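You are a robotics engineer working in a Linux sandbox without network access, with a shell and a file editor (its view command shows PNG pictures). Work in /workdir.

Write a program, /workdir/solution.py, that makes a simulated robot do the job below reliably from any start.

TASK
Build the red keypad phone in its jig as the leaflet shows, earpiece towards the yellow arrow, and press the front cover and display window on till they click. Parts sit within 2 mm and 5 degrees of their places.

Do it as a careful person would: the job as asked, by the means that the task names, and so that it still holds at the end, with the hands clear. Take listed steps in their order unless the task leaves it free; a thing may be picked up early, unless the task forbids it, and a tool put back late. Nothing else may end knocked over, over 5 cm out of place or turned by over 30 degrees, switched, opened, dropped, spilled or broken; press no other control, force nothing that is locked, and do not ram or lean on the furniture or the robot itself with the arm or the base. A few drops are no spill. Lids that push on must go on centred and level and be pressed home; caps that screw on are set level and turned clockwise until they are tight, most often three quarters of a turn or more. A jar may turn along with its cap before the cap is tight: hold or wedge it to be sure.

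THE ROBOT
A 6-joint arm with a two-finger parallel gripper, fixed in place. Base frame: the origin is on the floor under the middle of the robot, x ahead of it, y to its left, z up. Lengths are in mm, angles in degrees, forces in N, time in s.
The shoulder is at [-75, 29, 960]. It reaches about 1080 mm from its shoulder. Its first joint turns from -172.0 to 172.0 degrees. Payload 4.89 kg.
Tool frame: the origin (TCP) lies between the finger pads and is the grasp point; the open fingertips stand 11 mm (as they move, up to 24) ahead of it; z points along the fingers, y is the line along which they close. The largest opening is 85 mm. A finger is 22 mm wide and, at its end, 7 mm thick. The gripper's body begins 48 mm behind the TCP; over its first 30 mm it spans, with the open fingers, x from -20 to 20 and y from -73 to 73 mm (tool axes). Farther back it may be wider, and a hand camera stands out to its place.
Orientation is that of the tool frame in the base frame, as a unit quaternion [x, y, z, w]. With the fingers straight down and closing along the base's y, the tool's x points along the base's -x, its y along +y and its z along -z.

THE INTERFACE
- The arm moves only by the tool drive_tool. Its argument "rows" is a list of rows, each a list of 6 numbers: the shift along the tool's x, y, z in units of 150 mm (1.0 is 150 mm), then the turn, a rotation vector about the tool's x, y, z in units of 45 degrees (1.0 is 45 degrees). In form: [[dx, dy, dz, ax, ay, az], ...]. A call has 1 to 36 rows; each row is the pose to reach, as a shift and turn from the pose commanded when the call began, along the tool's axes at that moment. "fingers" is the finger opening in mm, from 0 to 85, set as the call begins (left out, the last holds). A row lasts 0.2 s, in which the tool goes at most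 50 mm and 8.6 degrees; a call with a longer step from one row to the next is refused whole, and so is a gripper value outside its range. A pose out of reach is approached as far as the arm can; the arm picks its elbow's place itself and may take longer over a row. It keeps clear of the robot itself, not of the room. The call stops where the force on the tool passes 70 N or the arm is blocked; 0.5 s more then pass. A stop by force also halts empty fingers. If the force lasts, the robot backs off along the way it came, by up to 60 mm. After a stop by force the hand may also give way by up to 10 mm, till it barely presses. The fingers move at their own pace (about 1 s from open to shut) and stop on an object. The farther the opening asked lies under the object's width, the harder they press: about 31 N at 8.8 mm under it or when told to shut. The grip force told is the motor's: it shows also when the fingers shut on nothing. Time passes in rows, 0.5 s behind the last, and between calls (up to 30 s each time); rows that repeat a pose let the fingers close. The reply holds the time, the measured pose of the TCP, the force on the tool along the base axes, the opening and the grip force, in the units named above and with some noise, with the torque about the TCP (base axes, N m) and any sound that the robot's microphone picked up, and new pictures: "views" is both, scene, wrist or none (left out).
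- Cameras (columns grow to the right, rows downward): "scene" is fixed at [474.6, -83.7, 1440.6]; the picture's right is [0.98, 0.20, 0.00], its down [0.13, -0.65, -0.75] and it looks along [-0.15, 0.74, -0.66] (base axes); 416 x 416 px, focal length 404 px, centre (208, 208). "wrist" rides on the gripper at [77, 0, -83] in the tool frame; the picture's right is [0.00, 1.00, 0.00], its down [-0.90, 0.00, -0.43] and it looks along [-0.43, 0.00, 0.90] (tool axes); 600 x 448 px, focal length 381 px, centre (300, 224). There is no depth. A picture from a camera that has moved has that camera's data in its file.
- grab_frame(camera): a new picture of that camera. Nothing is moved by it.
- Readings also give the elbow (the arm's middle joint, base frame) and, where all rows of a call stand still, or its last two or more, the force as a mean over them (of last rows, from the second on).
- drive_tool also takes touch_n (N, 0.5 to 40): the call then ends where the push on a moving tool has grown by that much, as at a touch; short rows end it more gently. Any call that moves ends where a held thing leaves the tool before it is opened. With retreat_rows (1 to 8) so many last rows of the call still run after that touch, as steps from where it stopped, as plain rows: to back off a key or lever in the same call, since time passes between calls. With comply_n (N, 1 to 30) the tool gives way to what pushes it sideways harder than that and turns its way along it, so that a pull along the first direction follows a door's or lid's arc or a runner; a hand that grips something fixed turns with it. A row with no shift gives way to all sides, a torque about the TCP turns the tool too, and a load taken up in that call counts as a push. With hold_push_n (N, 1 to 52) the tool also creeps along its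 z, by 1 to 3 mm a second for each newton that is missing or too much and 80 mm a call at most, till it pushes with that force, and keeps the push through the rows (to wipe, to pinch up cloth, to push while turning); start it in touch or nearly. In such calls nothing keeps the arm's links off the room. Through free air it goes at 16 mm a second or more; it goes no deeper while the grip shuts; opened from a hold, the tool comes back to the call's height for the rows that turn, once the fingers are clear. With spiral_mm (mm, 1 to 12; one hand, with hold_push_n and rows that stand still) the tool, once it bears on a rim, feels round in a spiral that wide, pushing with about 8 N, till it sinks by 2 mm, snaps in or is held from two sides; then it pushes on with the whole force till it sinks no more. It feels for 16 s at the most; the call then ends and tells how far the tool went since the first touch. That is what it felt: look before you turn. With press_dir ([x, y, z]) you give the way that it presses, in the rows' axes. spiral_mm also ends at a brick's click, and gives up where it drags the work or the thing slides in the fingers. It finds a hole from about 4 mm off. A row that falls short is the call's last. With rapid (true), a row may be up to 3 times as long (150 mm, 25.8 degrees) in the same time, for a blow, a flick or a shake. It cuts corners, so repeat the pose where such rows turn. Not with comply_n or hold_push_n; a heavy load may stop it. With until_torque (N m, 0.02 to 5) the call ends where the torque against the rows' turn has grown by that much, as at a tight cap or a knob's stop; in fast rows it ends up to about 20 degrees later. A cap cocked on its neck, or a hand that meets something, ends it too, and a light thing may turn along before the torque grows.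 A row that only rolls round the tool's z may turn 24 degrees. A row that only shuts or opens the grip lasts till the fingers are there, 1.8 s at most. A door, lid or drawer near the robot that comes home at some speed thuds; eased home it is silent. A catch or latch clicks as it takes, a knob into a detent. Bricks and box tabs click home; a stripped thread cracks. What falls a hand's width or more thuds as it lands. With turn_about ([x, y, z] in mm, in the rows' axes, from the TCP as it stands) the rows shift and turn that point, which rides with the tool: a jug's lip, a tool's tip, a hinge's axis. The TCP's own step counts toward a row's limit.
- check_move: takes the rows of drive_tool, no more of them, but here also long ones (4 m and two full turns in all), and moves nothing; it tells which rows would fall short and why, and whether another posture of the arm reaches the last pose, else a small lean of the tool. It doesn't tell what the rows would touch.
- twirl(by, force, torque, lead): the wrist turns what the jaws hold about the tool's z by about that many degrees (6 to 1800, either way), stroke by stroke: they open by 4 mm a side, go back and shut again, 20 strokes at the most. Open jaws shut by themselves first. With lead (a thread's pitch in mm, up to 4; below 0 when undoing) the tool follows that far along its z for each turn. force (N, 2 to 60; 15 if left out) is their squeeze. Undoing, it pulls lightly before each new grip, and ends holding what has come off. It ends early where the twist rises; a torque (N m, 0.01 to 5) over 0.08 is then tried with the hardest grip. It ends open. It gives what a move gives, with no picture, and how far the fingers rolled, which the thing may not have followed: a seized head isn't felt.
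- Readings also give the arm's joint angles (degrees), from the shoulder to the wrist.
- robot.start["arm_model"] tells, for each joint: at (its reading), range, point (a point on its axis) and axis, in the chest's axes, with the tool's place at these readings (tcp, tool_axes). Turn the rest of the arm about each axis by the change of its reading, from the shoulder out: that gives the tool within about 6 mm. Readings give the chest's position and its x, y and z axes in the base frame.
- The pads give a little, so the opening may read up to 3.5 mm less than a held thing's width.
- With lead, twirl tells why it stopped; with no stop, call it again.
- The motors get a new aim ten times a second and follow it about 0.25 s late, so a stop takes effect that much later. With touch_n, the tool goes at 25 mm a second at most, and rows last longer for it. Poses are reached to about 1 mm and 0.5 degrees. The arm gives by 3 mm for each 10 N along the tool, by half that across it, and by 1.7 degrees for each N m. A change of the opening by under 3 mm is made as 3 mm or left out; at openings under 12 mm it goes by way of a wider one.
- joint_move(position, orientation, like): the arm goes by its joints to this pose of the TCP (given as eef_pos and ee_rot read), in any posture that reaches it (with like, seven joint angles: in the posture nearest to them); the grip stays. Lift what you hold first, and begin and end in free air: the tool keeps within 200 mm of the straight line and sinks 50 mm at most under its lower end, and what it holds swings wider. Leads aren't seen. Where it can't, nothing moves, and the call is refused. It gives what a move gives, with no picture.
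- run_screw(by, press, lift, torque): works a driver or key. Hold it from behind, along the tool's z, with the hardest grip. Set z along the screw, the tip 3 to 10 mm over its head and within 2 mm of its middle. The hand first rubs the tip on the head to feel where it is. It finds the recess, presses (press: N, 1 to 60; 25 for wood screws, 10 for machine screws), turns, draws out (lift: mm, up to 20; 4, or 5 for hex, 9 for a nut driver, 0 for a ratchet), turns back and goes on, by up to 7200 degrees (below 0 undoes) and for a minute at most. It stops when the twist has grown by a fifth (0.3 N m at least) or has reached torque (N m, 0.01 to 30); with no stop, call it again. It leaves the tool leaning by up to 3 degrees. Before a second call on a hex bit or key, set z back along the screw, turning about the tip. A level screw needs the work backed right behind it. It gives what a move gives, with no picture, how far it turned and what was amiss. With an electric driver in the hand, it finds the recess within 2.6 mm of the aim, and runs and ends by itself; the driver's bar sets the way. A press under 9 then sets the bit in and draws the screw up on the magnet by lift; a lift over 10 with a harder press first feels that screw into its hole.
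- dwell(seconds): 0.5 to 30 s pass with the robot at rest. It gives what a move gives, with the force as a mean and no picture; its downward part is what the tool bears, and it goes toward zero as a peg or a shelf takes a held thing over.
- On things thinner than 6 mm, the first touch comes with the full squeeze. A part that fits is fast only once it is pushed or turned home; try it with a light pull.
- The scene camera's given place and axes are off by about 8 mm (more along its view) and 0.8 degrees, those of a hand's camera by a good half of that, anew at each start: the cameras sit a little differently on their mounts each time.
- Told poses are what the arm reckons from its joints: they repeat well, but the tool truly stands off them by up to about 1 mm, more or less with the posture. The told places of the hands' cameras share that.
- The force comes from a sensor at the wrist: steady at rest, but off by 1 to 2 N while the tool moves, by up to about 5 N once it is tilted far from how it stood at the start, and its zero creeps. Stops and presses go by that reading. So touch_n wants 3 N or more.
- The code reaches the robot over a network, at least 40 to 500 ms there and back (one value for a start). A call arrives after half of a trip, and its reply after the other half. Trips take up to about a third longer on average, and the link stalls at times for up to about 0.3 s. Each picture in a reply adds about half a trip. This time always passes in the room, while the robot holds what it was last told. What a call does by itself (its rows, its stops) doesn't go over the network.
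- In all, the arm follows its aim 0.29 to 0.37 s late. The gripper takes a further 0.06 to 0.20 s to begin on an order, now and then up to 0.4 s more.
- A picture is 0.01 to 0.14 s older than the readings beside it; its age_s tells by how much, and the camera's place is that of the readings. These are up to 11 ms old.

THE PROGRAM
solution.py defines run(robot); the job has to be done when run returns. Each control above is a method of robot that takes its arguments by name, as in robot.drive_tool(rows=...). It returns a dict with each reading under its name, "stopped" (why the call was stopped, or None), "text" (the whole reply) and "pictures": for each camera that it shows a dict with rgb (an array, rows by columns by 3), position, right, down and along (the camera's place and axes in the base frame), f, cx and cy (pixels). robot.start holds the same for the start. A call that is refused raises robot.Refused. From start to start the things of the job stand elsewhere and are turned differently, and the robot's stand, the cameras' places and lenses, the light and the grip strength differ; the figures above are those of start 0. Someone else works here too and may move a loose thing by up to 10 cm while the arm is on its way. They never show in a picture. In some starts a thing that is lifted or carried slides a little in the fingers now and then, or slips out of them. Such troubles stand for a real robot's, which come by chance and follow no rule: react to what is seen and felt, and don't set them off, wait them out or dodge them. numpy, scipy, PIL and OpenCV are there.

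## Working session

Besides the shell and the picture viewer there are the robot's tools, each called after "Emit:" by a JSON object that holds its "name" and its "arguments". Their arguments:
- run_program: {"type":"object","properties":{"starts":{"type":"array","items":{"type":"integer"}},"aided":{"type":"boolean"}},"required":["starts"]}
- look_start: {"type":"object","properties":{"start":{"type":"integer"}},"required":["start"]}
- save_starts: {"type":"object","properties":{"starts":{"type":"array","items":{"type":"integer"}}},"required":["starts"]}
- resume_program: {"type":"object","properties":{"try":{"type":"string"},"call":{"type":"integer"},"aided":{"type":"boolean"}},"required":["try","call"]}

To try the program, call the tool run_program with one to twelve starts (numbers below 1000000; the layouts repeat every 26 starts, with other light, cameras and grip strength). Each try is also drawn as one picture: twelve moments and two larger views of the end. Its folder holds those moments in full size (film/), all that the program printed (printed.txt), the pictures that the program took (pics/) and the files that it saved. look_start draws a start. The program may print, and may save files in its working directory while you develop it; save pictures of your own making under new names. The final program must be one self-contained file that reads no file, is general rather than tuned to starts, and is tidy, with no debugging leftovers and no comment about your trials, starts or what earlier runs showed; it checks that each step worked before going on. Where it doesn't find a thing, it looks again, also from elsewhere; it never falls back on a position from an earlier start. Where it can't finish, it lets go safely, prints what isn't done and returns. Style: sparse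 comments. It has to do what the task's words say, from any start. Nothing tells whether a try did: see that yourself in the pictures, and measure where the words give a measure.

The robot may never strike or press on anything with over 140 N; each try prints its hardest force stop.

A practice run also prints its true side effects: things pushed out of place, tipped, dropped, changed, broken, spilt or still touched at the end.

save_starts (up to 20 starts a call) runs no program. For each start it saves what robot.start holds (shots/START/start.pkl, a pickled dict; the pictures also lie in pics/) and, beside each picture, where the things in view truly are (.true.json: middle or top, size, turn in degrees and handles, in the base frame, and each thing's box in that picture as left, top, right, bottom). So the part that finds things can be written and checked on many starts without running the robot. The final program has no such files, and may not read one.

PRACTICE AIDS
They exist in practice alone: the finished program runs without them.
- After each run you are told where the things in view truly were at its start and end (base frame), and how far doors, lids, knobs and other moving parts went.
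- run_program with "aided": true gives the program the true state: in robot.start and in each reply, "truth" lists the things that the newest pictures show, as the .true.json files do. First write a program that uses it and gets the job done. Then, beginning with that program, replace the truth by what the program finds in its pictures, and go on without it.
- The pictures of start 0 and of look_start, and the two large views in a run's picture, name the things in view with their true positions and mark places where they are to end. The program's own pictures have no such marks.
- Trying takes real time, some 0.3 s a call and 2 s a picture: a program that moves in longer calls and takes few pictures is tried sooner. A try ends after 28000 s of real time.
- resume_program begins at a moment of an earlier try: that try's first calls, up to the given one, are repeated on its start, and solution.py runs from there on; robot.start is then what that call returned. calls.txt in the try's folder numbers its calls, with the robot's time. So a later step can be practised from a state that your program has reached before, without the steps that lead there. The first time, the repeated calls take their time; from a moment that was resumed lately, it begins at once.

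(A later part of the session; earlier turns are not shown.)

View /tmp/a.png

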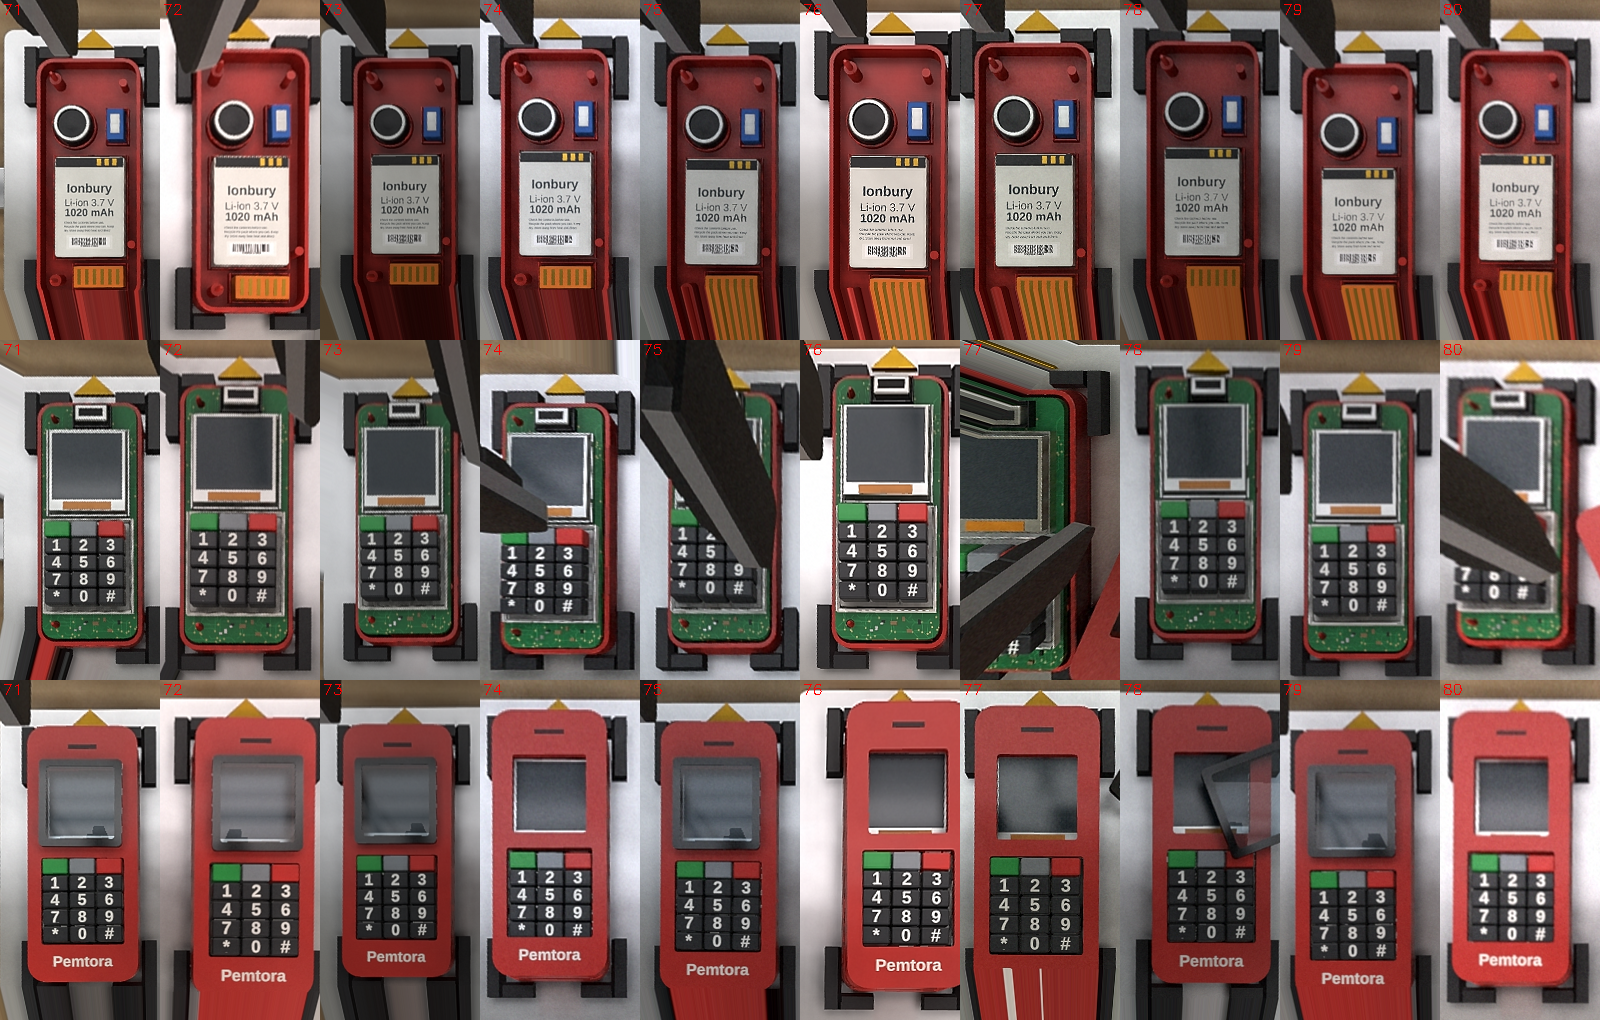

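```bash
cd /workdir && wc -l dev/p*.py && cat dev/build.sh && cat dev/p4_job.py
```

```text
  410 dev/p1_models.py
  270 dev/p2_vision.py
  171 dev/p3_hand.py
  835 dev/p4_job.py
 1686 total
#!/bin/bash
# dev/build.sh [final]
cd /workdir
if [ "$1" = final ]; then cat dev/p[1-9]_*.py | grep -v '  #D$' > solution.py; else cat dev/p[1-9]_*.py dev/dbg.py > solution.py; fi
python -m pyflakes solution.py 2>/dev/null; python -c "import ast;ast.parse(open('solution.py').read())"; wc -l solution.py
# --------------------------------------------------------------------- job

JIG, SHELL, BOARD, KEYS = jig_model(), shell_model(), board_model(), keys_model()
COVER, WINDOW = cover_model(), window_model()
TABLE, TRAY, STAND = -12.0, -7.0, 0.0
SURE = 0.38
TURN_FROM, TURN_TO = 52, -26
USUAL_VIEWS = ((-240, -60), (0, -150), (230, -60), (0, 20))
WIDER_VIEWS = ((330, -20), (250, -190), (80, -250), (-130, -250), (-320, -190), (-330, -20))

# onto, seat: the thing that takes the part, and where on it.  turn, aside, tip: the tool's yaw on the
# part, its offset, and the fingertips' height over the part's bottom.  span: the width gripped.
# hover, release: the part's height over its seat when it is lined up, and the lowest that it is taken to.
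# touch: the opening and the height at which the fingertips may bear on it.
Step = namedtuple('Step', 'model onto seat turn aside tip span hover release touch')
STEPS = [
    Step(SHELL, JIG, (0, 0, 0), -90, (0, 0), 2.8, 54, 7, -1.5, (0, 2)),
    Step(battery_model(), SHELL, (0, -14, 2), 0, (0, 0), 2.1, 52, 5, -1.5, (0, 5.4)),
    Step(aerial_model(), SHELL, (5, -51, 2), 0, (0, 0), 1.6, 11, 6.5, 0, (0, 5.4)),
    Step(speaker_model(), SHELL, (-9, 29, 2), 180, (1, 0), 1.9, 20, 6, 3.8, (0, 5.4)),
    Step(motor_model(), SHELL, (14, 29, 2), 180, (-2.5, 0), 2.0, 16, 6, -1.5, (0, 5.4)),
    Step(BOARD, SHELL, (0, 0, 8), -90, (0, 0), -1.5, 48, 7, -1.5, (0, 4.2)),
    Step(display_model(), BOARD, (0, 23.5, 1.5), -90, (0, 0), 0.7, 38, 5, -1.5, (0, 4.4)),
    Step(earpiece_model(), BOARD, (2.1, 52.4, 1.5), -90, (0, 3.8), 0.9, 16, 5.5, -1.5, (0, 4.1)),
    Step(KEYS, BOARD, (0, -23.5, 1.5), -90, (0, 0), 3.2, 38.8, 5, -1.5, None),
    Step(COVER, SHELL, (0, 0, 8), -90, (0, 0), 3.5, 54, 8, -1.5, (42, 8.7)),
    Step(WINDOW, COVER, (0, 23.5, 7), -90, (0, 0), 0.1, 40, 4.5, -1.5, (26, 3)),
]
STEP_OF = {step.model: step for step in STEPS}
OVERTURNED = {step.model: overturned_models(step.model, colour)
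              for step, colour in zip(STEPS, (None, None, 'orange', 'dark', 'blue', None, None, 'silver')) if colour}
LEANS = range(-36, 45, 4)
SQUARE = np.array([(x, y, 0) for x, y in product(np.linspace(-1, 1, 25), repeat=2)])

# play: how much wider the open fingers stand.  depth: how far they reach down the part's sides.
Grasp = namedtuple('Grasp', 'tool span lean final play depth merit', defaults=(0, 0, 0))


def middle(model, pose):
    return place(pose, (0, 0, model.size[2] / 2))


def level(pose, z=None):
    return frame(*pose[:2, 3], pose[2, 3] if z is None else z, yaw_of(pose))


def lies_within(model, where, pose, margin=0):
    return (np.abs(place(inverse(where), pose[:3, 3])[:2]) < model.size[:2] / 2 + margin).all()


def nearest_alike(model, pose, yaw):
    """Of the poses in which a symmetric part looks the same, the one nearest to a yaw."""
    turn = wrap(yaw - yaw_of(pose))
    return pose @ frame(yaw=round(turn / model.period) * model.period if model.period else turn)


def tool_on_part(turn, aside, tip, span, lean=0.0):
    """The tool's pose on a part; a leaning finger grips with its lowest corner."""
    towards_corner = np.sign(lean) * np.interp(abs(lean), (4, 12, 30, 45), (0, 7, 8, 11))
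    tool = tool_pose((*aside, 0), turn, lean) @ rigid((towards_corner, 0, -finger_reach(span)))
    low = min(place(tool, (x, 0, finger_reach(span)))[2] for x in (-11, 11))
    return shifted(tool, (0, 0, tip - low))


def grasp_at(turn, aside, tip, span, lean, final):
    return Grasp(tool_on_part(turn, aside, tip, span, lean), span, lean, final)


def corner_gap(model, pose, other):
    """The greatest distance, along any of its axes, between the corners of a part in two poses."""
    corners = np.c_[rect(*model.size[:2]), np.zeros(4)]
    return np.abs(place(inverse(other) @ pose, corners) - corners).max()


def quality(seen):
    return seen.support * min(seen.colour, 0.75) * min(1.0, seen.seen / 0.5)


class Job:
    def __init__(self, robot):
        self.robot = robot
        self.hand = Hand(robot)
        self.jig = None
        self.built, self.origins, self.left = {}, {}, {}
        self.survey, self.before, self.changes, self.close_views = [], [], [], []
        self.hints, self.blocked, self.drags, self.misses = [], [], [], []
        self.held, self.clearness = np.eye(4), 0.0
        self.last, self.spot = None, None

    # ---- looking

    def aim_at(self, point, yaw, distance, lean=0.0, roll=0.0, aside=0.0):
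        """The tool's pose for a view of a point, from farther off where tall things may stand."""
        tool = tool_pose((0, 0, 0), yaw, lean, roll)
        tool = shifted(tool, point - place(tool @ CAMERA_ON_TOOL, (aside, 0, distance)))
        tool = self.hand.within_reach(tool, point)
        if self.jig is not None and distance < 300:
            ends = place(inverse(self.jig) @ tool, ((0, -50, 12), (0, 50, 12), (95, 0, -65)))
            if (ends[:, 2] < np.interp(np.hypot(*ends[:, :2].T), (200, 330, 410, 440), (0, 66, 70, 105))).any():
                return self.aim_at(point, yaw, distance + 10, lean, roll, aside)
        return tool

    def go(self, goal, **options):
        """Travels to a pose, over everything that lies on the table."""
        start = self.hand.aim
        goals = [goal]
        if self.jig is not None and norm(goal[:2, 3] - start[:2, 3]) > 25:
            top = self.jig[2, 3] + 85
            goals = [self.hand.within_reach(shifted(p, (0, 0, top - p[2, 3])))
                     for p in (start, goal) if p[2, 3] < top - 1] + goals
        self.hand.travel(*goals, **options)

    def look_at(self, *where, **how):
        self.go(self.aim_at(*where, **how), fingers=85)
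        return self.hand.look()

    def facing(self, point):
        """The tool's yaw that puts the camera on the robot's side of a point."""
        x, y = (self.hand.base - point)[:2]
        return np.degrees(np.arctan2(y, x))

    def look_down(self, point, distance=300, turn=0):
        return self.look_at(point, self.facing(point) + turn, distance)

    def jig_guesses(self):
        picture = self.robot.start['pictures']['scene']
        for _ in range(2):
            found = [(score, pose) for z in (700, 760, 820) for score, pose in search(JIG, View(picture), z, 2)
                     if norm(pose[:2, 3] - self.hand.base[:2]) < 1100]
            log('scene', [round(s, 2) for s, _ in found])  #D
            yield from distinct(found, 120)[:3]
            picture = self.robot.grab_frame(camera='scene')['pictures']['scene']

    def find_jig(self):
        for guess in self.jig_guesses():
            view = self.look_down(guess[:3, 3], 330)
            _, pose = seek(JIG, view, guess[2, 3] + np.arange(-96, 97, 12), around=guess[:3, 3], radius=150)
            seen = fit(JIG, guess if pose is None else pose, [view], FREE, reach=5)
            ways = [seen.pose, seen.pose @ frame(yaw=180)]
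            yellow = [likeness(view.sample(view.project(place(p, (0, 76, 1.5)))[None, None]), 'yellow').item()
                      for p in ways]
            log('jig', fs(seen), 'arrow', yellow)  #D
            if seen.support > 0.45 and seen.colour > 0.45 and max(yellow) > 2 * min(yellow):
                self.jig = level(ways[int(np.argmax(yellow))])
                if self.measure_jig(view):
                    return
        raise Trouble('the jig was not found')

    def sight_jig(self, view):
        """The jig as one view shows it, wherever the camera's offset has put it."""
        found = [pose for _, pose in search(JIG, view, self.jig[2, 3], 1, self.jig[:3, 3], 35)]
        starts = [self.jig] + [pose @ frame(yaw=180 * (pose[:2, 0] @ self.jig[:2, 0] < 0)) for pose in found]
        return max((fit(JIG, start, [view], FREE, reach=7) for start in starts), key=lambda seen: seen.support)

    def measure_jig(self, far):
        """Feels the jig's height and looks at it from all sides, which also tells how the camera sits."""
        hand, yaw = self.hand, self.facing(self.jig[:3, 3])
        views = [far, self.look_at(self.jig[:3, 3], yaw, 170)]
        self.jig = level(self.sight_jig(views[1]).pose)
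        centre = self.jig[:3, 3]
        self.go(tool_pose(centre + (0, 0, finger_reach(20) + 26), yaw_of(self.jig) - 90), fingers=20, rest=3)
        if not hand.lower(52):
            raise Trouble('the jig is not where it was seen')
        height = hand.pose[2, 3] - finger_reach(hand.opening)
        hand.rise(30)
        for turn, lean, roll in ((-80, 0, 0), (-80, 22, 0), (0, 10, -20), (0, -18, 0), (0, 10, 20),
                                 (80, 22, 0), (80, 0, 0)):
            views.append(self.look_at(centre, yaw + turn, 185, lean, roll))
        for _ in range(2):
            sightings = [(view, self.sight_jig(view)) for view in views]
            log('   ', np.array([f.support for _, f in sightings]))  #D
            best = max(seen.support for _, seen in sightings)
            sightings = [(view, seen) for view, seen in sightings if seen.support > 0.8 * best]
            hand.mount, self.jig, error = calibrate(sightings, height)
            log('mount', twist(hand.mount), ps(self.jig), error, 'touch', height)  #D
            if len(sightings) > 6 and error < 2:
                hand.table = self.jig[2, 3] + TABLE
                return True
            for view in views:
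                view.camera = view.told @ hand.mount
        return False

    def things(self, but=None):
        return [(JIG, self.jig)] + [(m, p) for m, p in self.built.items() if m is not but]

    def on_jig(self, pose, margin=0):
        return lies_within(JIG, self.jig, pose, margin)

    def registered(self, view, others):
        """The view, moved so that the jig shows just where it is known to be."""
        seen = fit(JIG, self.jig, [view], (1.5, 1.5, 0.3, 0.05, 0.05, 0.2), self.things()[1:] + others, 1.5)
        if seen.support < 0.55: log('    reg', twist(inverse(self.jig) @ seen.pose), '%.2f' % seen.support)  #D
        if seen.support > 0.35:
            view.camera, view.tool = (self.jig @ inverse(seen.pose) @ p for p in (view.camera, view.tool))
        return view

    def follow(self, base, views, others):
        """Keeps up with a part that has shifted within its play."""
        if base in self.built:
            seen = fit(base, self.built[base], views, (0.5, 0.5, 0.05, 0.02, 0.02, 0.4), self.things(base) + others, 1)
            log('    base', twist(inverse(self.built[base]) @ seen.pose), 's%.2f c%.2f v%.2f' % seen[1:4])  #D
            seated = corner_gap(base, seen.pose, self.seat_of(STEP_OF[base])) < 2
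            if seated and seen.support > 0.45 and seen.seen > 0.15:
                self.built[base] = seen.pose

    def dislodged(self, base, shape, pose):
        """Whether the close views of a part show that the one beneath has left its own seat."""
        if base not in self.built or not self.on_jig(pose, 15):
            return False
        others, seat = self.things(base) + [(shape, pose)], self.built[base]
        seated = fit(base, seat, self.close_views, (0.5, 0.5, 0.05, 0.02, 0.02, 0.4), others, 1)
        if seated.support > 0.5 or seated.seen < 0.3:
            return False
        merit, where = self.best_fit(STEP_OF[base], base, seat, self.close_views, others)
        log('  DISLODGED?', quality(seated), merit, twist(inverse(seat) @ where))  #D
        return merit > max(0.25, 1.3 * quality(seated)) and corner_gap(base, where, seat) > 2

    # ---- finding a part

    def look_round(self, places, turn=0):
        return [self.look_down(place(self.jig, (x, y, TRAY)), turn=turn) for x, y in places]

    def on_table(self, pose):
        """Whether a pose lies in the work area before the leaflet."""
        x, y, _ = place(inverse(self.jig), pose[:3, 3])
        return abs(x) < 480 and -360 < y < 115

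    def bare(self, view, points, shade=0.45):
        """Whether a view shows the table's own colour at each point."""
        table = np.median(self.survey[1].smooth_colours(place(self.jig, SQUARE * 90 + (0, -190, TABLE))), 0)
        off = np.log((view.smooth_colours(points).clip(0) + 10) / (table + 10))
        return (np.ptp(off, axis=-1) < 0.2) & (np.abs(off.mean(-1)) < shade)

    def vacated(self, pose, within):
        return any(norm(pose[:2, 3] - origin[:2, 3]) < within for origin in self.origins.values())

    def hits(self, model, views, heights=(TABLE, STAND), **where):
        found = [(score, pose) for view in views for z in heights
                 for score, pose in search(model, view, self.jig[2, 3] + z, 3, **where)
                 if score > 0.2 and self.on_table(pose) and (self.last is not None or not self.on_jig(pose))]
        found.sort(key=lambda hit: -hit[0])  #D
        log('  hits', [(round(s, 2), place(inverse(self.jig), p[:3, 3]).round().tolist()) for s, p in found[:5]])  #D
        return distinct(found, 20)

    def traces(self):
        """The places where the table has changed since the part was first looked for."""
        self.changes = [(view, change_map(old, view, self.jig[2, 3] + TRAY))
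                        for old, view in zip(self.before, self.survey)]
        found = []
        for view, change in self.changes:
            smooth = cv2.GaussianBlur(change, (0, 0), 3)
            peaks = np.argwhere((smooth == cv2.dilate(smooth, np.ones((15, 15)))) & (smooth > 1))[:, ::-1]
            found += [(smooth[y, x], frame(*view.ground([(x, y)], self.jig[2, 3])[0], yaw_of(self.jig)))
                      for x, y in peaks[view.inside(peaks, 6)]]
        log('  traces', [(round(float(s), 1), place(inverse(self.jig), p[:3, 3]).round().tolist()) for s, p in sorted(found, key=lambda h: -h[0])[:6]])  #D
        found = list(filter(self.on_table, distinct(found, 20)))
        return sorted(found, key=lambda pose: self.last is None or norm((pose - self.last)[:2, 3]) > 18)

    def guesses(self, model, afresh):
        """Places to look for a part: where it was, where something is new, then farther and farther off."""
        if afresh or not self.survey:
            self.survey = self.look_round(USUAL_VIEWS)
        known = [] if self.last is None else [self.last]
        if afresh or not known:
            found = self.hits(model, self.survey, (TABLE, TRAY) if model in (SHELL, COVER) else (STAND,))
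            known = [pose for pose in found if not self.vacated(pose, 15)][:1] + known
        self.changes = []
        yield from known
        self.survey = self.look_round(USUAL_VIEWS)
        yield from self.hints + self.traces()[:5]
        for pose in known:
            yield from self.hits(model, [self.look_down(pose[:3, 3], 290)], around=pose[:3, 3], radius=160)[:3]
< truncated lines 284-571 >
...rn self.spot

    def set_down(self, pose):
        self.carry(shifted(pose, (0, 0, 14)))
        self.hand.lower(20)
        self.last = level(self.hand.pose @ self.held, self.jig[2, 3] + TABLE)
        self.hand.let_go()

    def turn_over(self, shape, pose):
        """Gives the held part nearly a quarter turn, always the same way round, and lets it tip the rest."""
        self.set_down(level(pose) @ turned_about(middle(shape, np.eye(4)), (TURN_TO - TURN_FROM, 0, 0)))

    def ways_out(self, step, shape, pose, relief):
        """The ways to slide a part, the best first: free to go, not yet tried in vain, and ending in a good hold."""
        here, size, grasps = pose[:3, 3], shape.size.max(), list(self.other_grasps(step, shape))
        in_vain = [way / norm(way) * (-1 if (here - start) @ way > way @ way / 3 else 1) for start, way in self.drags]
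        in_vain += [(marks.mean(0) - here) / size for marks in self.blocked]

        def cost(way):
            heights = [(relief.under(points, 0.5) - points[:, 2]).clip(0, 3).mean()
                       for points in (place(pose, SQUARE * (shape.size / 2 + margin)) + share * way
                                      for margin, share in ((0, 0.3), (0, 0.6), (0, 1), (12, 1)))]
            hold = max(grasp.merit for some in grasps for grasp in self.rated(shape, shifted(pose, way), some, relief))
            return sum(heights) - 0.05 * hold + 1.5 * sum(max(0, way @ old) for old in in_vain) / norm(way)

        lengths = (size / 3, size / 1.5) if size > 60 else (15,)
        ways = np.vstack([disc(length, sides=8) for length in lengths]) @ self.jig[:3, :2].T
        return sorted((way for way in ways if self.on_table(shifted(pose, way + way / norm(way) * size / 2))), key=cost)

    def drag(self, step, shape, pose):
        """Slides a part that gives no hold towards more room, under the shut fingertips; tells whether it could."""
        hand, top = self.hand, place(pose, (0, 0, shape.size[2]))
        relief = self.relief_round(shape, pose, 1.1 * shape.size.max() + 35)
        tools = [frame(*top, yaw_of(self.jig)) @ tool_on_part(turn, (0, 0), 0, 0, lean) @ frame(x)
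                 for lean, x in ((0, 0), (0, 7), (0, -7), (20, 3), (40, 0)) for turn in range(0, 360, 30)]
        for way, tool in product(self.ways_out(step, shape, pose, relief)[:4], tools):
            points = place(tool, finger_points(0, 0)) + np.linspace(0, way, 8)[:, None]
            if (relief.under(points, 1) < points[..., 2] - 0.5).all() and self.can_work(tool):
                log('  drag', self.jig[:3, :3].T @ way, ps(tool))  #D
                self.drags.append((pose[:3, 3], way))
                self.go(shifted(tool, (0, 0, 12)), fingers=0, rest=3)
                if hand.lower(17, pace=1):
                    push = dict(hold_push_n=4, press_dir=(-hand.aim[2, :3]).tolist())
                    hand.move(hand.aim, hand.aim, shifted(hand.aim, way), pace=2, touch_n=12, **push)
                    log('  dragged', hand.pose[:3, 3] - tool[:3, 3], hand.reading['ft_force'])  #D
                    hand.resync(0, 0)
                    self.last = shifted(pose, way / 2)
                hand.rise(16, pace=6)
                return True
        return False

    # ---- putting in

    def seat_of(self, step):
        base = self.jig if step.onto is JIG else self.built[step.onto]
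        return base @ frame(*step.seat)

    def in_hand(self, step):
        """Where the held part is, as seen beside the jig, in the axes of its seat."""
        model, view = step.model, self.hand.look()
        view = self.registered(view, [(model, view.tool @ self.held)])
        seen = self.fit_held(model, view, self.things(), (1.5, 0.1, 0.05), (0.2, 0.4, 0.3), 2.5)
        moved = twist(inverse(view.tool @ self.held) @ seen.pose)  #D
        if norm((seen.pose - view.tool @ self.held)[:3, 3]) > 0.5 or seen.support < self.clearness - 0.1:
            slid = self.fit_held(model, view, self.things(), (0.6, 0.15, 4), (0.3, 4, 0.5), 8)
            log('  slid?', moved, twist(inverse(view.tool @ self.held) @ slid.pose), 's%.2f vs %.2f' % (slid.support, seen.support))  #D
            seen = slid if slid.support > seen.support - 0.03 else seen
            self.held, self.clearness = inverse(view.tool) @ seen.pose, seen.support
        self.follow(step.onto, [view], [(model, seen.pose)])
        log('  held', moved, 's%.2f c%.2f v%.2f' % seen[1:4], 'off', twist(inverse(self.seat_of(step)) @ seen.pose))  #D
        return inverse(self.seat_of(step)) @ seen.pose

    def line_up(self, step):
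        """Steers the held part over its seat; the arm itself moves in steps of about a millimetre."""
        hand = self.hand
        for attempt in range(6):
            pose = self.in_hand(step)
            error = twist(inverse(pose) @ frame(z=step.hover))
            miss = np.hypot(norm(error[:2]), np.radians(error[5]) * step.model.size.max() / 4)
            if miss < 0.4 + 0.08 * attempt and abs(error[2]) < 1.5:
                return
            error *= 1.0 if norm(error[:3]) > 1.5 else 0.6
            hand.move(hand.aim @ self.held @ rigid(error[:3], error[3:]) @ inverse(self.held), pace=5, rest=1)
            hand.resync(2.5, 1.0)

    def put_in(self, step):
        hand = self.hand
        self.carry(shifted(self.seat_of(step), (0, 0, step.hover + 7)))
        for again in (True, True, False):
            self.line_up(step)
            height = (hand.pose @ self.held)[2, 3] - self.seat_of(step)[2, 3]
            hand.lower(height - step.release, 7 if step.span > 53 else 3.5, 1)
            log('  down', hand.reading['ft_force'])  #D
            pose = self.in_hand(step)
            if not again or pose[2, 3] < 1.25 or np.abs(pose[:2, 3]).max() < (0.8 if step.touch else 0.2):
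                break
            hand.rise(max(step.hover - pose[2, 3], 2), pace=3)
        self.last = self.seat_of(step) @ level(pose, 0)
        hand.let_go()

    def feel(self, step, pose):
        """Sets the fingertips on a part; tells how far above its seated height it is."""
        opening, height = step.touch
        lean = self.final_grasps(step, step.model)[0].lean
        top = level(pose, self.seat_of(step)[2, 3]) @ tool_on_part(step.turn, step.aside, height, opening, lean)
        self.go(shifted(top, (0, 0, 10)), fingers=opening, rest=3)
        self.hand.lower(13, pace=1)
        log('  FEEL', self.hand.pose[2, 3] - top[2, 3])  #D
        return self.hand.pose[2, 3] - top[2, 3]

    def nudge(self, step, pose, rise):
        """Slides a part that rides on the rim of its pocket over it, under a light push."""
        hand = self.hand
        start = shifted(hand.aim, (0, 0, -np.clip(rise, 0, 1.6)))
        goal = level(self.seat_of(step), 0) @ inverse(level(pose, 0)) @ start
        ring = [shifted(goal, (x, y, 0)) for x, y in disc(1.5, sides=8)]
        hand.move(start, goal, *ring, ring[0], goal, pace=1, rest=1)
        log('  nudged', hand.pose[2, 3] - start[2, 3], hand.reading['ft_force'])  #D

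    def sweep(self, step, pose):
        """Pushes a part that rides on a rim in from its side, just above its seated top; tells whether it could."""
        model, seat, hand = step.model, self.seat_of(step), self.hand
        off = place(inverse(seat), pose[:3, 3]) * (1, 1, 0)
        way = np.sign(off) * (np.abs(off) == np.abs(off).max())
        tool = tool_on_part(step.turn, (0, 0), model.size[2] + 0.8, 0, self.final_grasps(step, model)[0].lean)
        beside = np.abs(way) @ (model.size / 2 + np.abs(tool[:3, :2]) @ (11, 7))
        start, end = (seat @ shifted(tool, way * (beside + gap)) for gap in (off @ way + 2, -6))
        points = np.vstack([place(pose, finger_points(0, 0)) for pose in (start, end)])
        if (Relief(self.things(), start[:3, 3], 40, hand.table).under(points, 1) > points[:, 2]).any():
            return False
        hand.rise(14, pace=7)
        self.go(shifted(start, (0, 0, 10)), fingers=0, rest=3)
        if hand.lower_to(start[2, 3], 1.5) < 1:
            hand.move(shifted(hand.aim, (end - start)[:3, 3]), pace=0.5, rest=1, touch_n=8)
        log('  swept', way, hand.pose[:3, 3] - end[:3, 3], hand.reading['ft_force'])  #D
        return True

    def press(self):
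        """Pushes on till the catch is heard; tells whether the part went home."""
        hand, start = self.hand, self.hand.pose
        heard = False
        for _ in range(18):
            stopped = hand.move(shifted(hand.aim, (0, 0, -2)), pace=1, rest=2)
            log('  press', hand.pose[2, 3] - start[2, 3], hand.reading['ft_force'], sounds(hand))  #D
            if heard or stopped or hand.reading['ft_force'][2] > 42:
                break
            heard = any(sound in hand.reading['text'] for sound in ('snap', 'click'))
        hand.move(start, pace=5)
        return heard

    def settled(self, step, pose, tries):
        """For a part at its seat: checks that it is home, and helps it if it is not."""
        model, hand = step.model, self.hand
        off = twist(inverse(self.seat_of(step)) @ pose)
        log('  CHECK', off)  #D
        centred = np.abs(off[:2]).max() < 1.3 and abs(off[5]) < min(4, 200 / model.size.max())
        if step.touch is None:
            return centred and off[2] < 1.1 and tilt_of(pose) < 105 / model.size.max()
        rise = self.feel(step, pose)
        clicks = model in (COVER, WINDOW)
        home = centred and (-1.2 < rise < 2.4 and self.press() if clicks else -1.5 < rise < 0.8)
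        if not (home or tries % 2 and rise > 1 and not clicks and self.sweep(step, pose)):
            self.nudge(step, pose, rise)
        hand.rise(14, pace=7)
        return home

    def shift(self, step, shape, pose, final=True):
        """Takes a part and brings it one stage on: into its seat, onto its next side, or to a free spot."""
        self.blocked = [marks for marks in self.blocked if norm(marks.mean(0) - pose[:3, 3]) < shape.size.max() + 20]
        grasp = self.best_grasp(step, shape, pose, final)
        poor = grasp.merit < 1.5 and grasp.lean != TURN_FROM
        due = len(self.blocked) + (5 if grasp.depth < 1 else 2) if poor else (len(self.blocked) - 1) // 2
        if len(self.drags) < due and self.drag(step, shape, pose):
            return
        points = place(pose @ grasp.tool, finger_points(grasp.span, grasp.play))
        self.blocked.append(points[points[:, 2] < points[:, 2].min() + 3])
        spot = None if grasp.final else self.free_spot(step, shape, grasp)
        self.take(shape, pose, grasp)
        if not grasp.final:
            self.set_down(spot)
        elif shape is step.model:
            self.put_in(step)
        else:
            self.turn_over(shape, pose)
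        self.blocked, self.drags = [], []

    def uncover(self, pose):
        """Sets the cover aside, if a part that is lost or has fallen may lie in one of its openings."""
        step = STEP_OF[COVER]
        for guess in [guess for guess in self.hits(COVER, self.survey, (TRAY,)) if not self.on_jig(guess)][:1]:
            if pose is None or lies_within(COVER, guess, pose) and pose[2, 3] < guess[2, 3] + 6.5:
                _, cover = self.inspect(step, guess)
                if cover is not None:
                    self.shift(step, COVER, cover, final=False)
                    self.hints = [cover @ frame(y=y) for y in (23.5, -23.5)]
                    self.last, self.spot = self.hints[0] if pose is None else pose, None
                    return True
        return False

    def fit_part(self, step):
        """Brings one part home, from wherever it lies or comes to lie, unless its base has to be seen to first."""
        log('==', step.model.name); dump(self, step)  #D
        self.last, self.spot = self.left.pop(step.model, None), None
        if any(STEP_OF[model].onto is step.model for model in self.built):
            step = step._replace(touch=None)
        self.changes, self.hints, self.blocked, self.drags, self.misses = [], [], [], [], []
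        if self.last is None:
            self.before = self.look_round(USUAL_VIEWS) if step.model in OVERTURNED else []
            self.survey = self.before or self.survey
        failures = nudges = 0
        for _ in range(28):
            try:
                shape, pose = self.locate(step, failures % 4 == 3)
                astray = pose is None or failures and not self.on_jig(pose)
                if astray and step.model.size.max() < 41 and not self.hints and self.uncover(pose):
                    continue
                if pose is None and self.misses:
                    self.misses = []
                    continue
                if pose is None:
                    break
                if self.dislodged(step.onto, shape, pose):
                    print('%s: it has left its seat' % step.onto.name)
                    self.left.update({step.model: pose, step.onto: self.built.pop(step.onto)})
                    return
                off = twist(inverse(self.seat_of(step)) @ pose)
                if shape is step.model and norm(off[:2]) < 4.5 and abs(off[5]) < 15 and nudges < 4:
                    if self.settled(step, pose, nudges):
                        self.built[shape] = level(pose, self.seat_of(step)[2, 3])
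                        return
                    nudges += 1
                    if step.touch:
                        continue
                nudges = 0
                self.shift(step, shape, pose)
                failures = 0
            except Trouble as trouble:
                print('%s: %s' % (step.model.name, trouble))
                log('  TROUBLE', ps(self.hand.pose))  #D
                failures += 1
                self.back_off(isinstance(trouble, Slip))
        raise Trouble('the %s could not be fitted' % step.model.name)

    def build(self):
        for _ in range(len(STEPS) + 6):
            self.fit_part(next(step for step in STEPS if step.model not in self.built))
            if len(self.built) == len(STEPS):
                return
        raise Trouble('parts keep leaving their seats')

    def back_off(self, slipped=False):
        """Sets down whatever is held, and takes the hand up."""
        hand = self.hand
        if hand.holding or slipped:
            self.last = level(hand.pose @ self.held, self.jig[2, 3])
        if hand.holding:
            hand.holding = False
            hand.lower(80, pace=3)
        hand.let_go()


def run(robot):
    job = Job(robot)
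    try:
        job.find_jig()
        job.build()
        print('The phone is built.')
    except (Trouble, robot.Refused) as trouble:
        missing = ', '.join(step.model.name for step in STEPS if step.model not in job.built)
        print('Stopped: %s. Not fitted: %s.' % (trouble, missing))
    try:
        if job.hand.holding:
            job.back_off()
        job.hand.rise(110)
    except (Trouble, robot.Refused) as trouble:
        print('The hand could not be taken clear: %s.' % trouble)
```

```bash
cd /workdir && cat dev/p3_hand.py
```

```text
# ------------------------------------------------------------------ motion

FINGERS_DOWN = rigid(turn=(180, 0, 0))
ARM_SPAN, WRIST_ASIDE, WRIST_AHEAD, WRIST_TO_TCP, WRIST_RANGE = 809.0, 133.5, 100.0, 242.0, 168.0


class Trouble(Exception):
    """A step did not work."""


class Slip(Trouble):
    """The held part has left the fingers."""


def tool_pose(position, yaw, lean=0.0, roll=0.0):
    """Fingers down with the tool's x along yaw; a lean of 25 degrees points the camera straight down."""
    return frame(*position, yaw) @ FINGERS_DOWN @ rigid(turn=(roll, 0, 0)) @ rigid(turn=(0, lean, 0))


def turned_about(point, turn):
    return rigid(point, turn) @ rigid(-np.asarray(point))


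def tilt_and_yaw(tool):
    """A tool's orientation as a yaw followed by a tilt (rotation vector) about a level axis."""
    axis = np.cross((0, 0, -1), tool[:3, 2])
    tilt = axis / max(norm(axis), 1e-9) * (180 - tilt_of(tool))
    return tilt, yaw_of(rigid(turn=-tilt) @ tool)


class Hand:
    """Moves the tool through poses in the base frame and keeps track of what was commanded."""

    def __init__(self, robot):
        self.robot = robot
        self.mount = np.eye(4)
        self.holding = False
        self.table = -np.inf
        self.base = np.add(robot.start['arm_model']['point'][0], robot.start['chest position'])
        self.note(robot.start)
        self.aim = self.pose

    def note(self, reading):
        self.reading = reading
        self.pose = rigid(reading['eef_pos'], Rotation.from_quat(reading['ee_rot']).as_rotvec(degrees=True))
        self.opening = reading['width']

    def posture(self, pose):
        """For a pose: how far the arm must stretch, the last joint's angle, and the height of the forearm's end."""
        wrist = pose[:3, 3] - WRIST_TO_TCP * pose[:3, 2] - self.base
        bearing = np.arctan2(wrist[1], wrist[0]) - np.arcsin(min(1.0, WRIST_ASIDE / norm(wrist[:2])))
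        across = np.array([-np.sin(bearing), np.cos(bearing), 0])
        ahead = np.cross(pose[:3, 2], across)
        ahead /= norm(ahead)
        forearm = wrist - WRIST_ASIDE * across - WRIST_AHEAD * ahead
        roll = np.degrees(np.arctan2(ahead @ pose[:3, 1], -ahead @ pose[:3, 0]))
        return norm(forearm), roll, forearm[2] + self.base[2]

    def reaches(self, pose):
        stretch, wrist, height = self.posture(pose)
        return stretch < ARM_SPAN and abs(wrist) < WRIST_RANGE and height > self.table + 88

    def within_reach(self, pose, pivot=None):
        """The pose, swung about a point towards the robot as far as it takes to be reached."""
        pivot = place(pose, (0, 0, 22)) if pivot is None else pivot
        outward = (pivot - self.base) * (1, 1, 0)
        axis = np.cross(outward / norm(outward), (0, 0, 1))
        for swing in range(0, 50, 2):
            for spin in (0, 15, -15, 30, -30):
                swung = turned_about(pivot, swing * axis) @ turned_about(pivot, (0, 0, spin)) @ pose
                if self.reaches(swung):
                    return swung
                if self.posture(swung)[0] >= ARM_SPAN:
                    break
        raise Trouble('a place is out of reach')

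    def path(self, start, goal, pace):
        """Poses a row apart, eased at both ends, turning the way round that the wrist allows."""
        (tilt, yaw), (last_tilt, last_yaw) = tilt_and_yaw(start), tilt_and_yaw(goal)
        turn = wrap(last_yaw - yaw)
        turn += 360 * round((self.posture(start)[1] - self.posture(goal)[1] - turn) / 360)
        rows = max(norm(goal[:3, 3] - start[:3, 3]) / pace, np.hypot(turn, norm(last_tilt - tilt)) / 7.5)
        speed = np.ones(int(np.ceil(rows + 1e-9)))
        if len(speed) > 2:
            speed = np.r_[0.5, speed[1:], 0.5]
        return [rigid(start[:3, 3] + t * (goal[:3, 3] - start[:3, 3]), tilt + t * (last_tilt - tilt))
                @ tool_pose((0, 0, 0), yaw + t * turn) for t in np.cumsum(speed) / speed.sum()]

    def move(self, *goals, pace=40.0, rest=0, **options):
        """Goes through the goals in short rows; gives the reason if the arm was stopped."""
        poses = []
        for goal in goals:
            poses += self.path(poses[-1] if poses else self.aim, goal, pace)
        poses += poses[-1:] * rest
        while poses:
            part, poses = poses[:20], poses[20:]
            rows = [(twist(inverse(self.aim) @ p) / (150, 150, 150, 45, 45, 45)).tolist() for p in part]
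            self.note(self.robot.drive_tool(rows=rows, **options))
            line, self.aim = [self.aim] + part, part[-1]
            if self.reading['stopped']:
                line = np.array([p[:3, 3] for p in line])
                line = np.linspace(line[:-1], line[1:], 40).reshape(-1, 3)
                nearest = line[np.linalg.norm(line - self.pose[:3, 3], axis=1).argmin()]
                self.aim = shifted(self.aim, nearest - self.aim[:3, 3])
                self.resync(2.5, 1.0)
                if 'changed by' not in self.reading['stopped']: log('  stop:', self.reading['stopped'][:90], ps(self.pose), self.reading['ft_force'])  #D
            if self.holding and (self.reading['grip_force'] < 3 or 'left the tool' in (self.reading['stopped'] or '')):
                self.holding = False
                raise Slip('it slipped out of the fingers')
            if self.reading['stopped']:
                return self.reading['stopped']
        return None

    def resync(self, shift, turn, share=0.0):
        """Takes the measured pose as the commanded one where the two have come apart."""
        off = twist(inverse(self.aim) @ self.pose)
        apart = norm(off[:3]) > shift or norm(off[3:]) > turn
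        if apart: log('  resync', off)  #D
        self.aim = self.pose if apart else self.aim @ rigid(share * off[:3], share * off[3:])
        return apart

    def travel(self, *goals, rest=1, **options):
        """A move through free air that has to arrive."""
        for _ in range(3):
            stopped = self.move(*goals, rest=rest, **options)
            if stopped and 'left the tool' not in stopped:
                raise Trouble('the arm was stopped: ' + stopped)
            if not stopped and not self.resync(2.0, 0.8, 0.25):
                return
            goals = goals[-1:]
        if norm(self.pose[:3, 3] - goals[-1][:3, 3]) > 5:
            raise Trouble('the arm fell short of a pose')

    def rise(self, height, **options):
        self.travel(self.within_reach(shifted(self.aim, (0, 0, height))), **options)

    def lower(self, distance, force=3.5, pace=1.5):
        """Straight down by so much, or until a touch; tells whether it touched."""
        return self.move(shifted(self.aim, (0, 0, -distance)), pace=pace, rest=1, touch_n=force) is not None

    def lower_to(self, z, pace):
        """Down to a height, as nearly as the arm's steps allow, or until a touch; tells how far above it that is."""
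        touched = self.lower(self.pose[2, 3] - z, pace=pace)
        for _ in range(0 if touched else 4):
            if -0.85 < self.pose[2, 3] - z < 0.3:
                break
            self.move(shifted(self.aim, (0, 0, 0.6 * np.sign(z - self.pose[2, 3]))), rest=1)
        log('  at', touched, 'high', self.pose[2, 3] - z)  #D
        return self.pose[2, 3] - z

    def grip(self, width):
        """Shuts the fingers on a part, once more if it yields; tells whether they hold it."""
        least = width - max(2.3, 0.08 * width)
        for _ in range(2):
            if not self.move(self.aim, rest=1, fingers=width - 2.8):
                break
        if least < self.opening < width - 1:
            self.move(self.aim, rest=1, fingers=max(width - 6, 0))
        self.holding = self.reading['grip_force'] > 4 and self.opening > least - 0.7
        return self.holding

    def let_go(self):
        self.holding = False
        self.move(self.aim, rest=1, fingers=min(self.opening + 4, 85))
        self.rise(16, pace=6)

    def look(self):
        picture = self.robot.grab_frame(camera='wrist')['pictures']['wrist']
        return View(picture, self.mount, self.opening)
```

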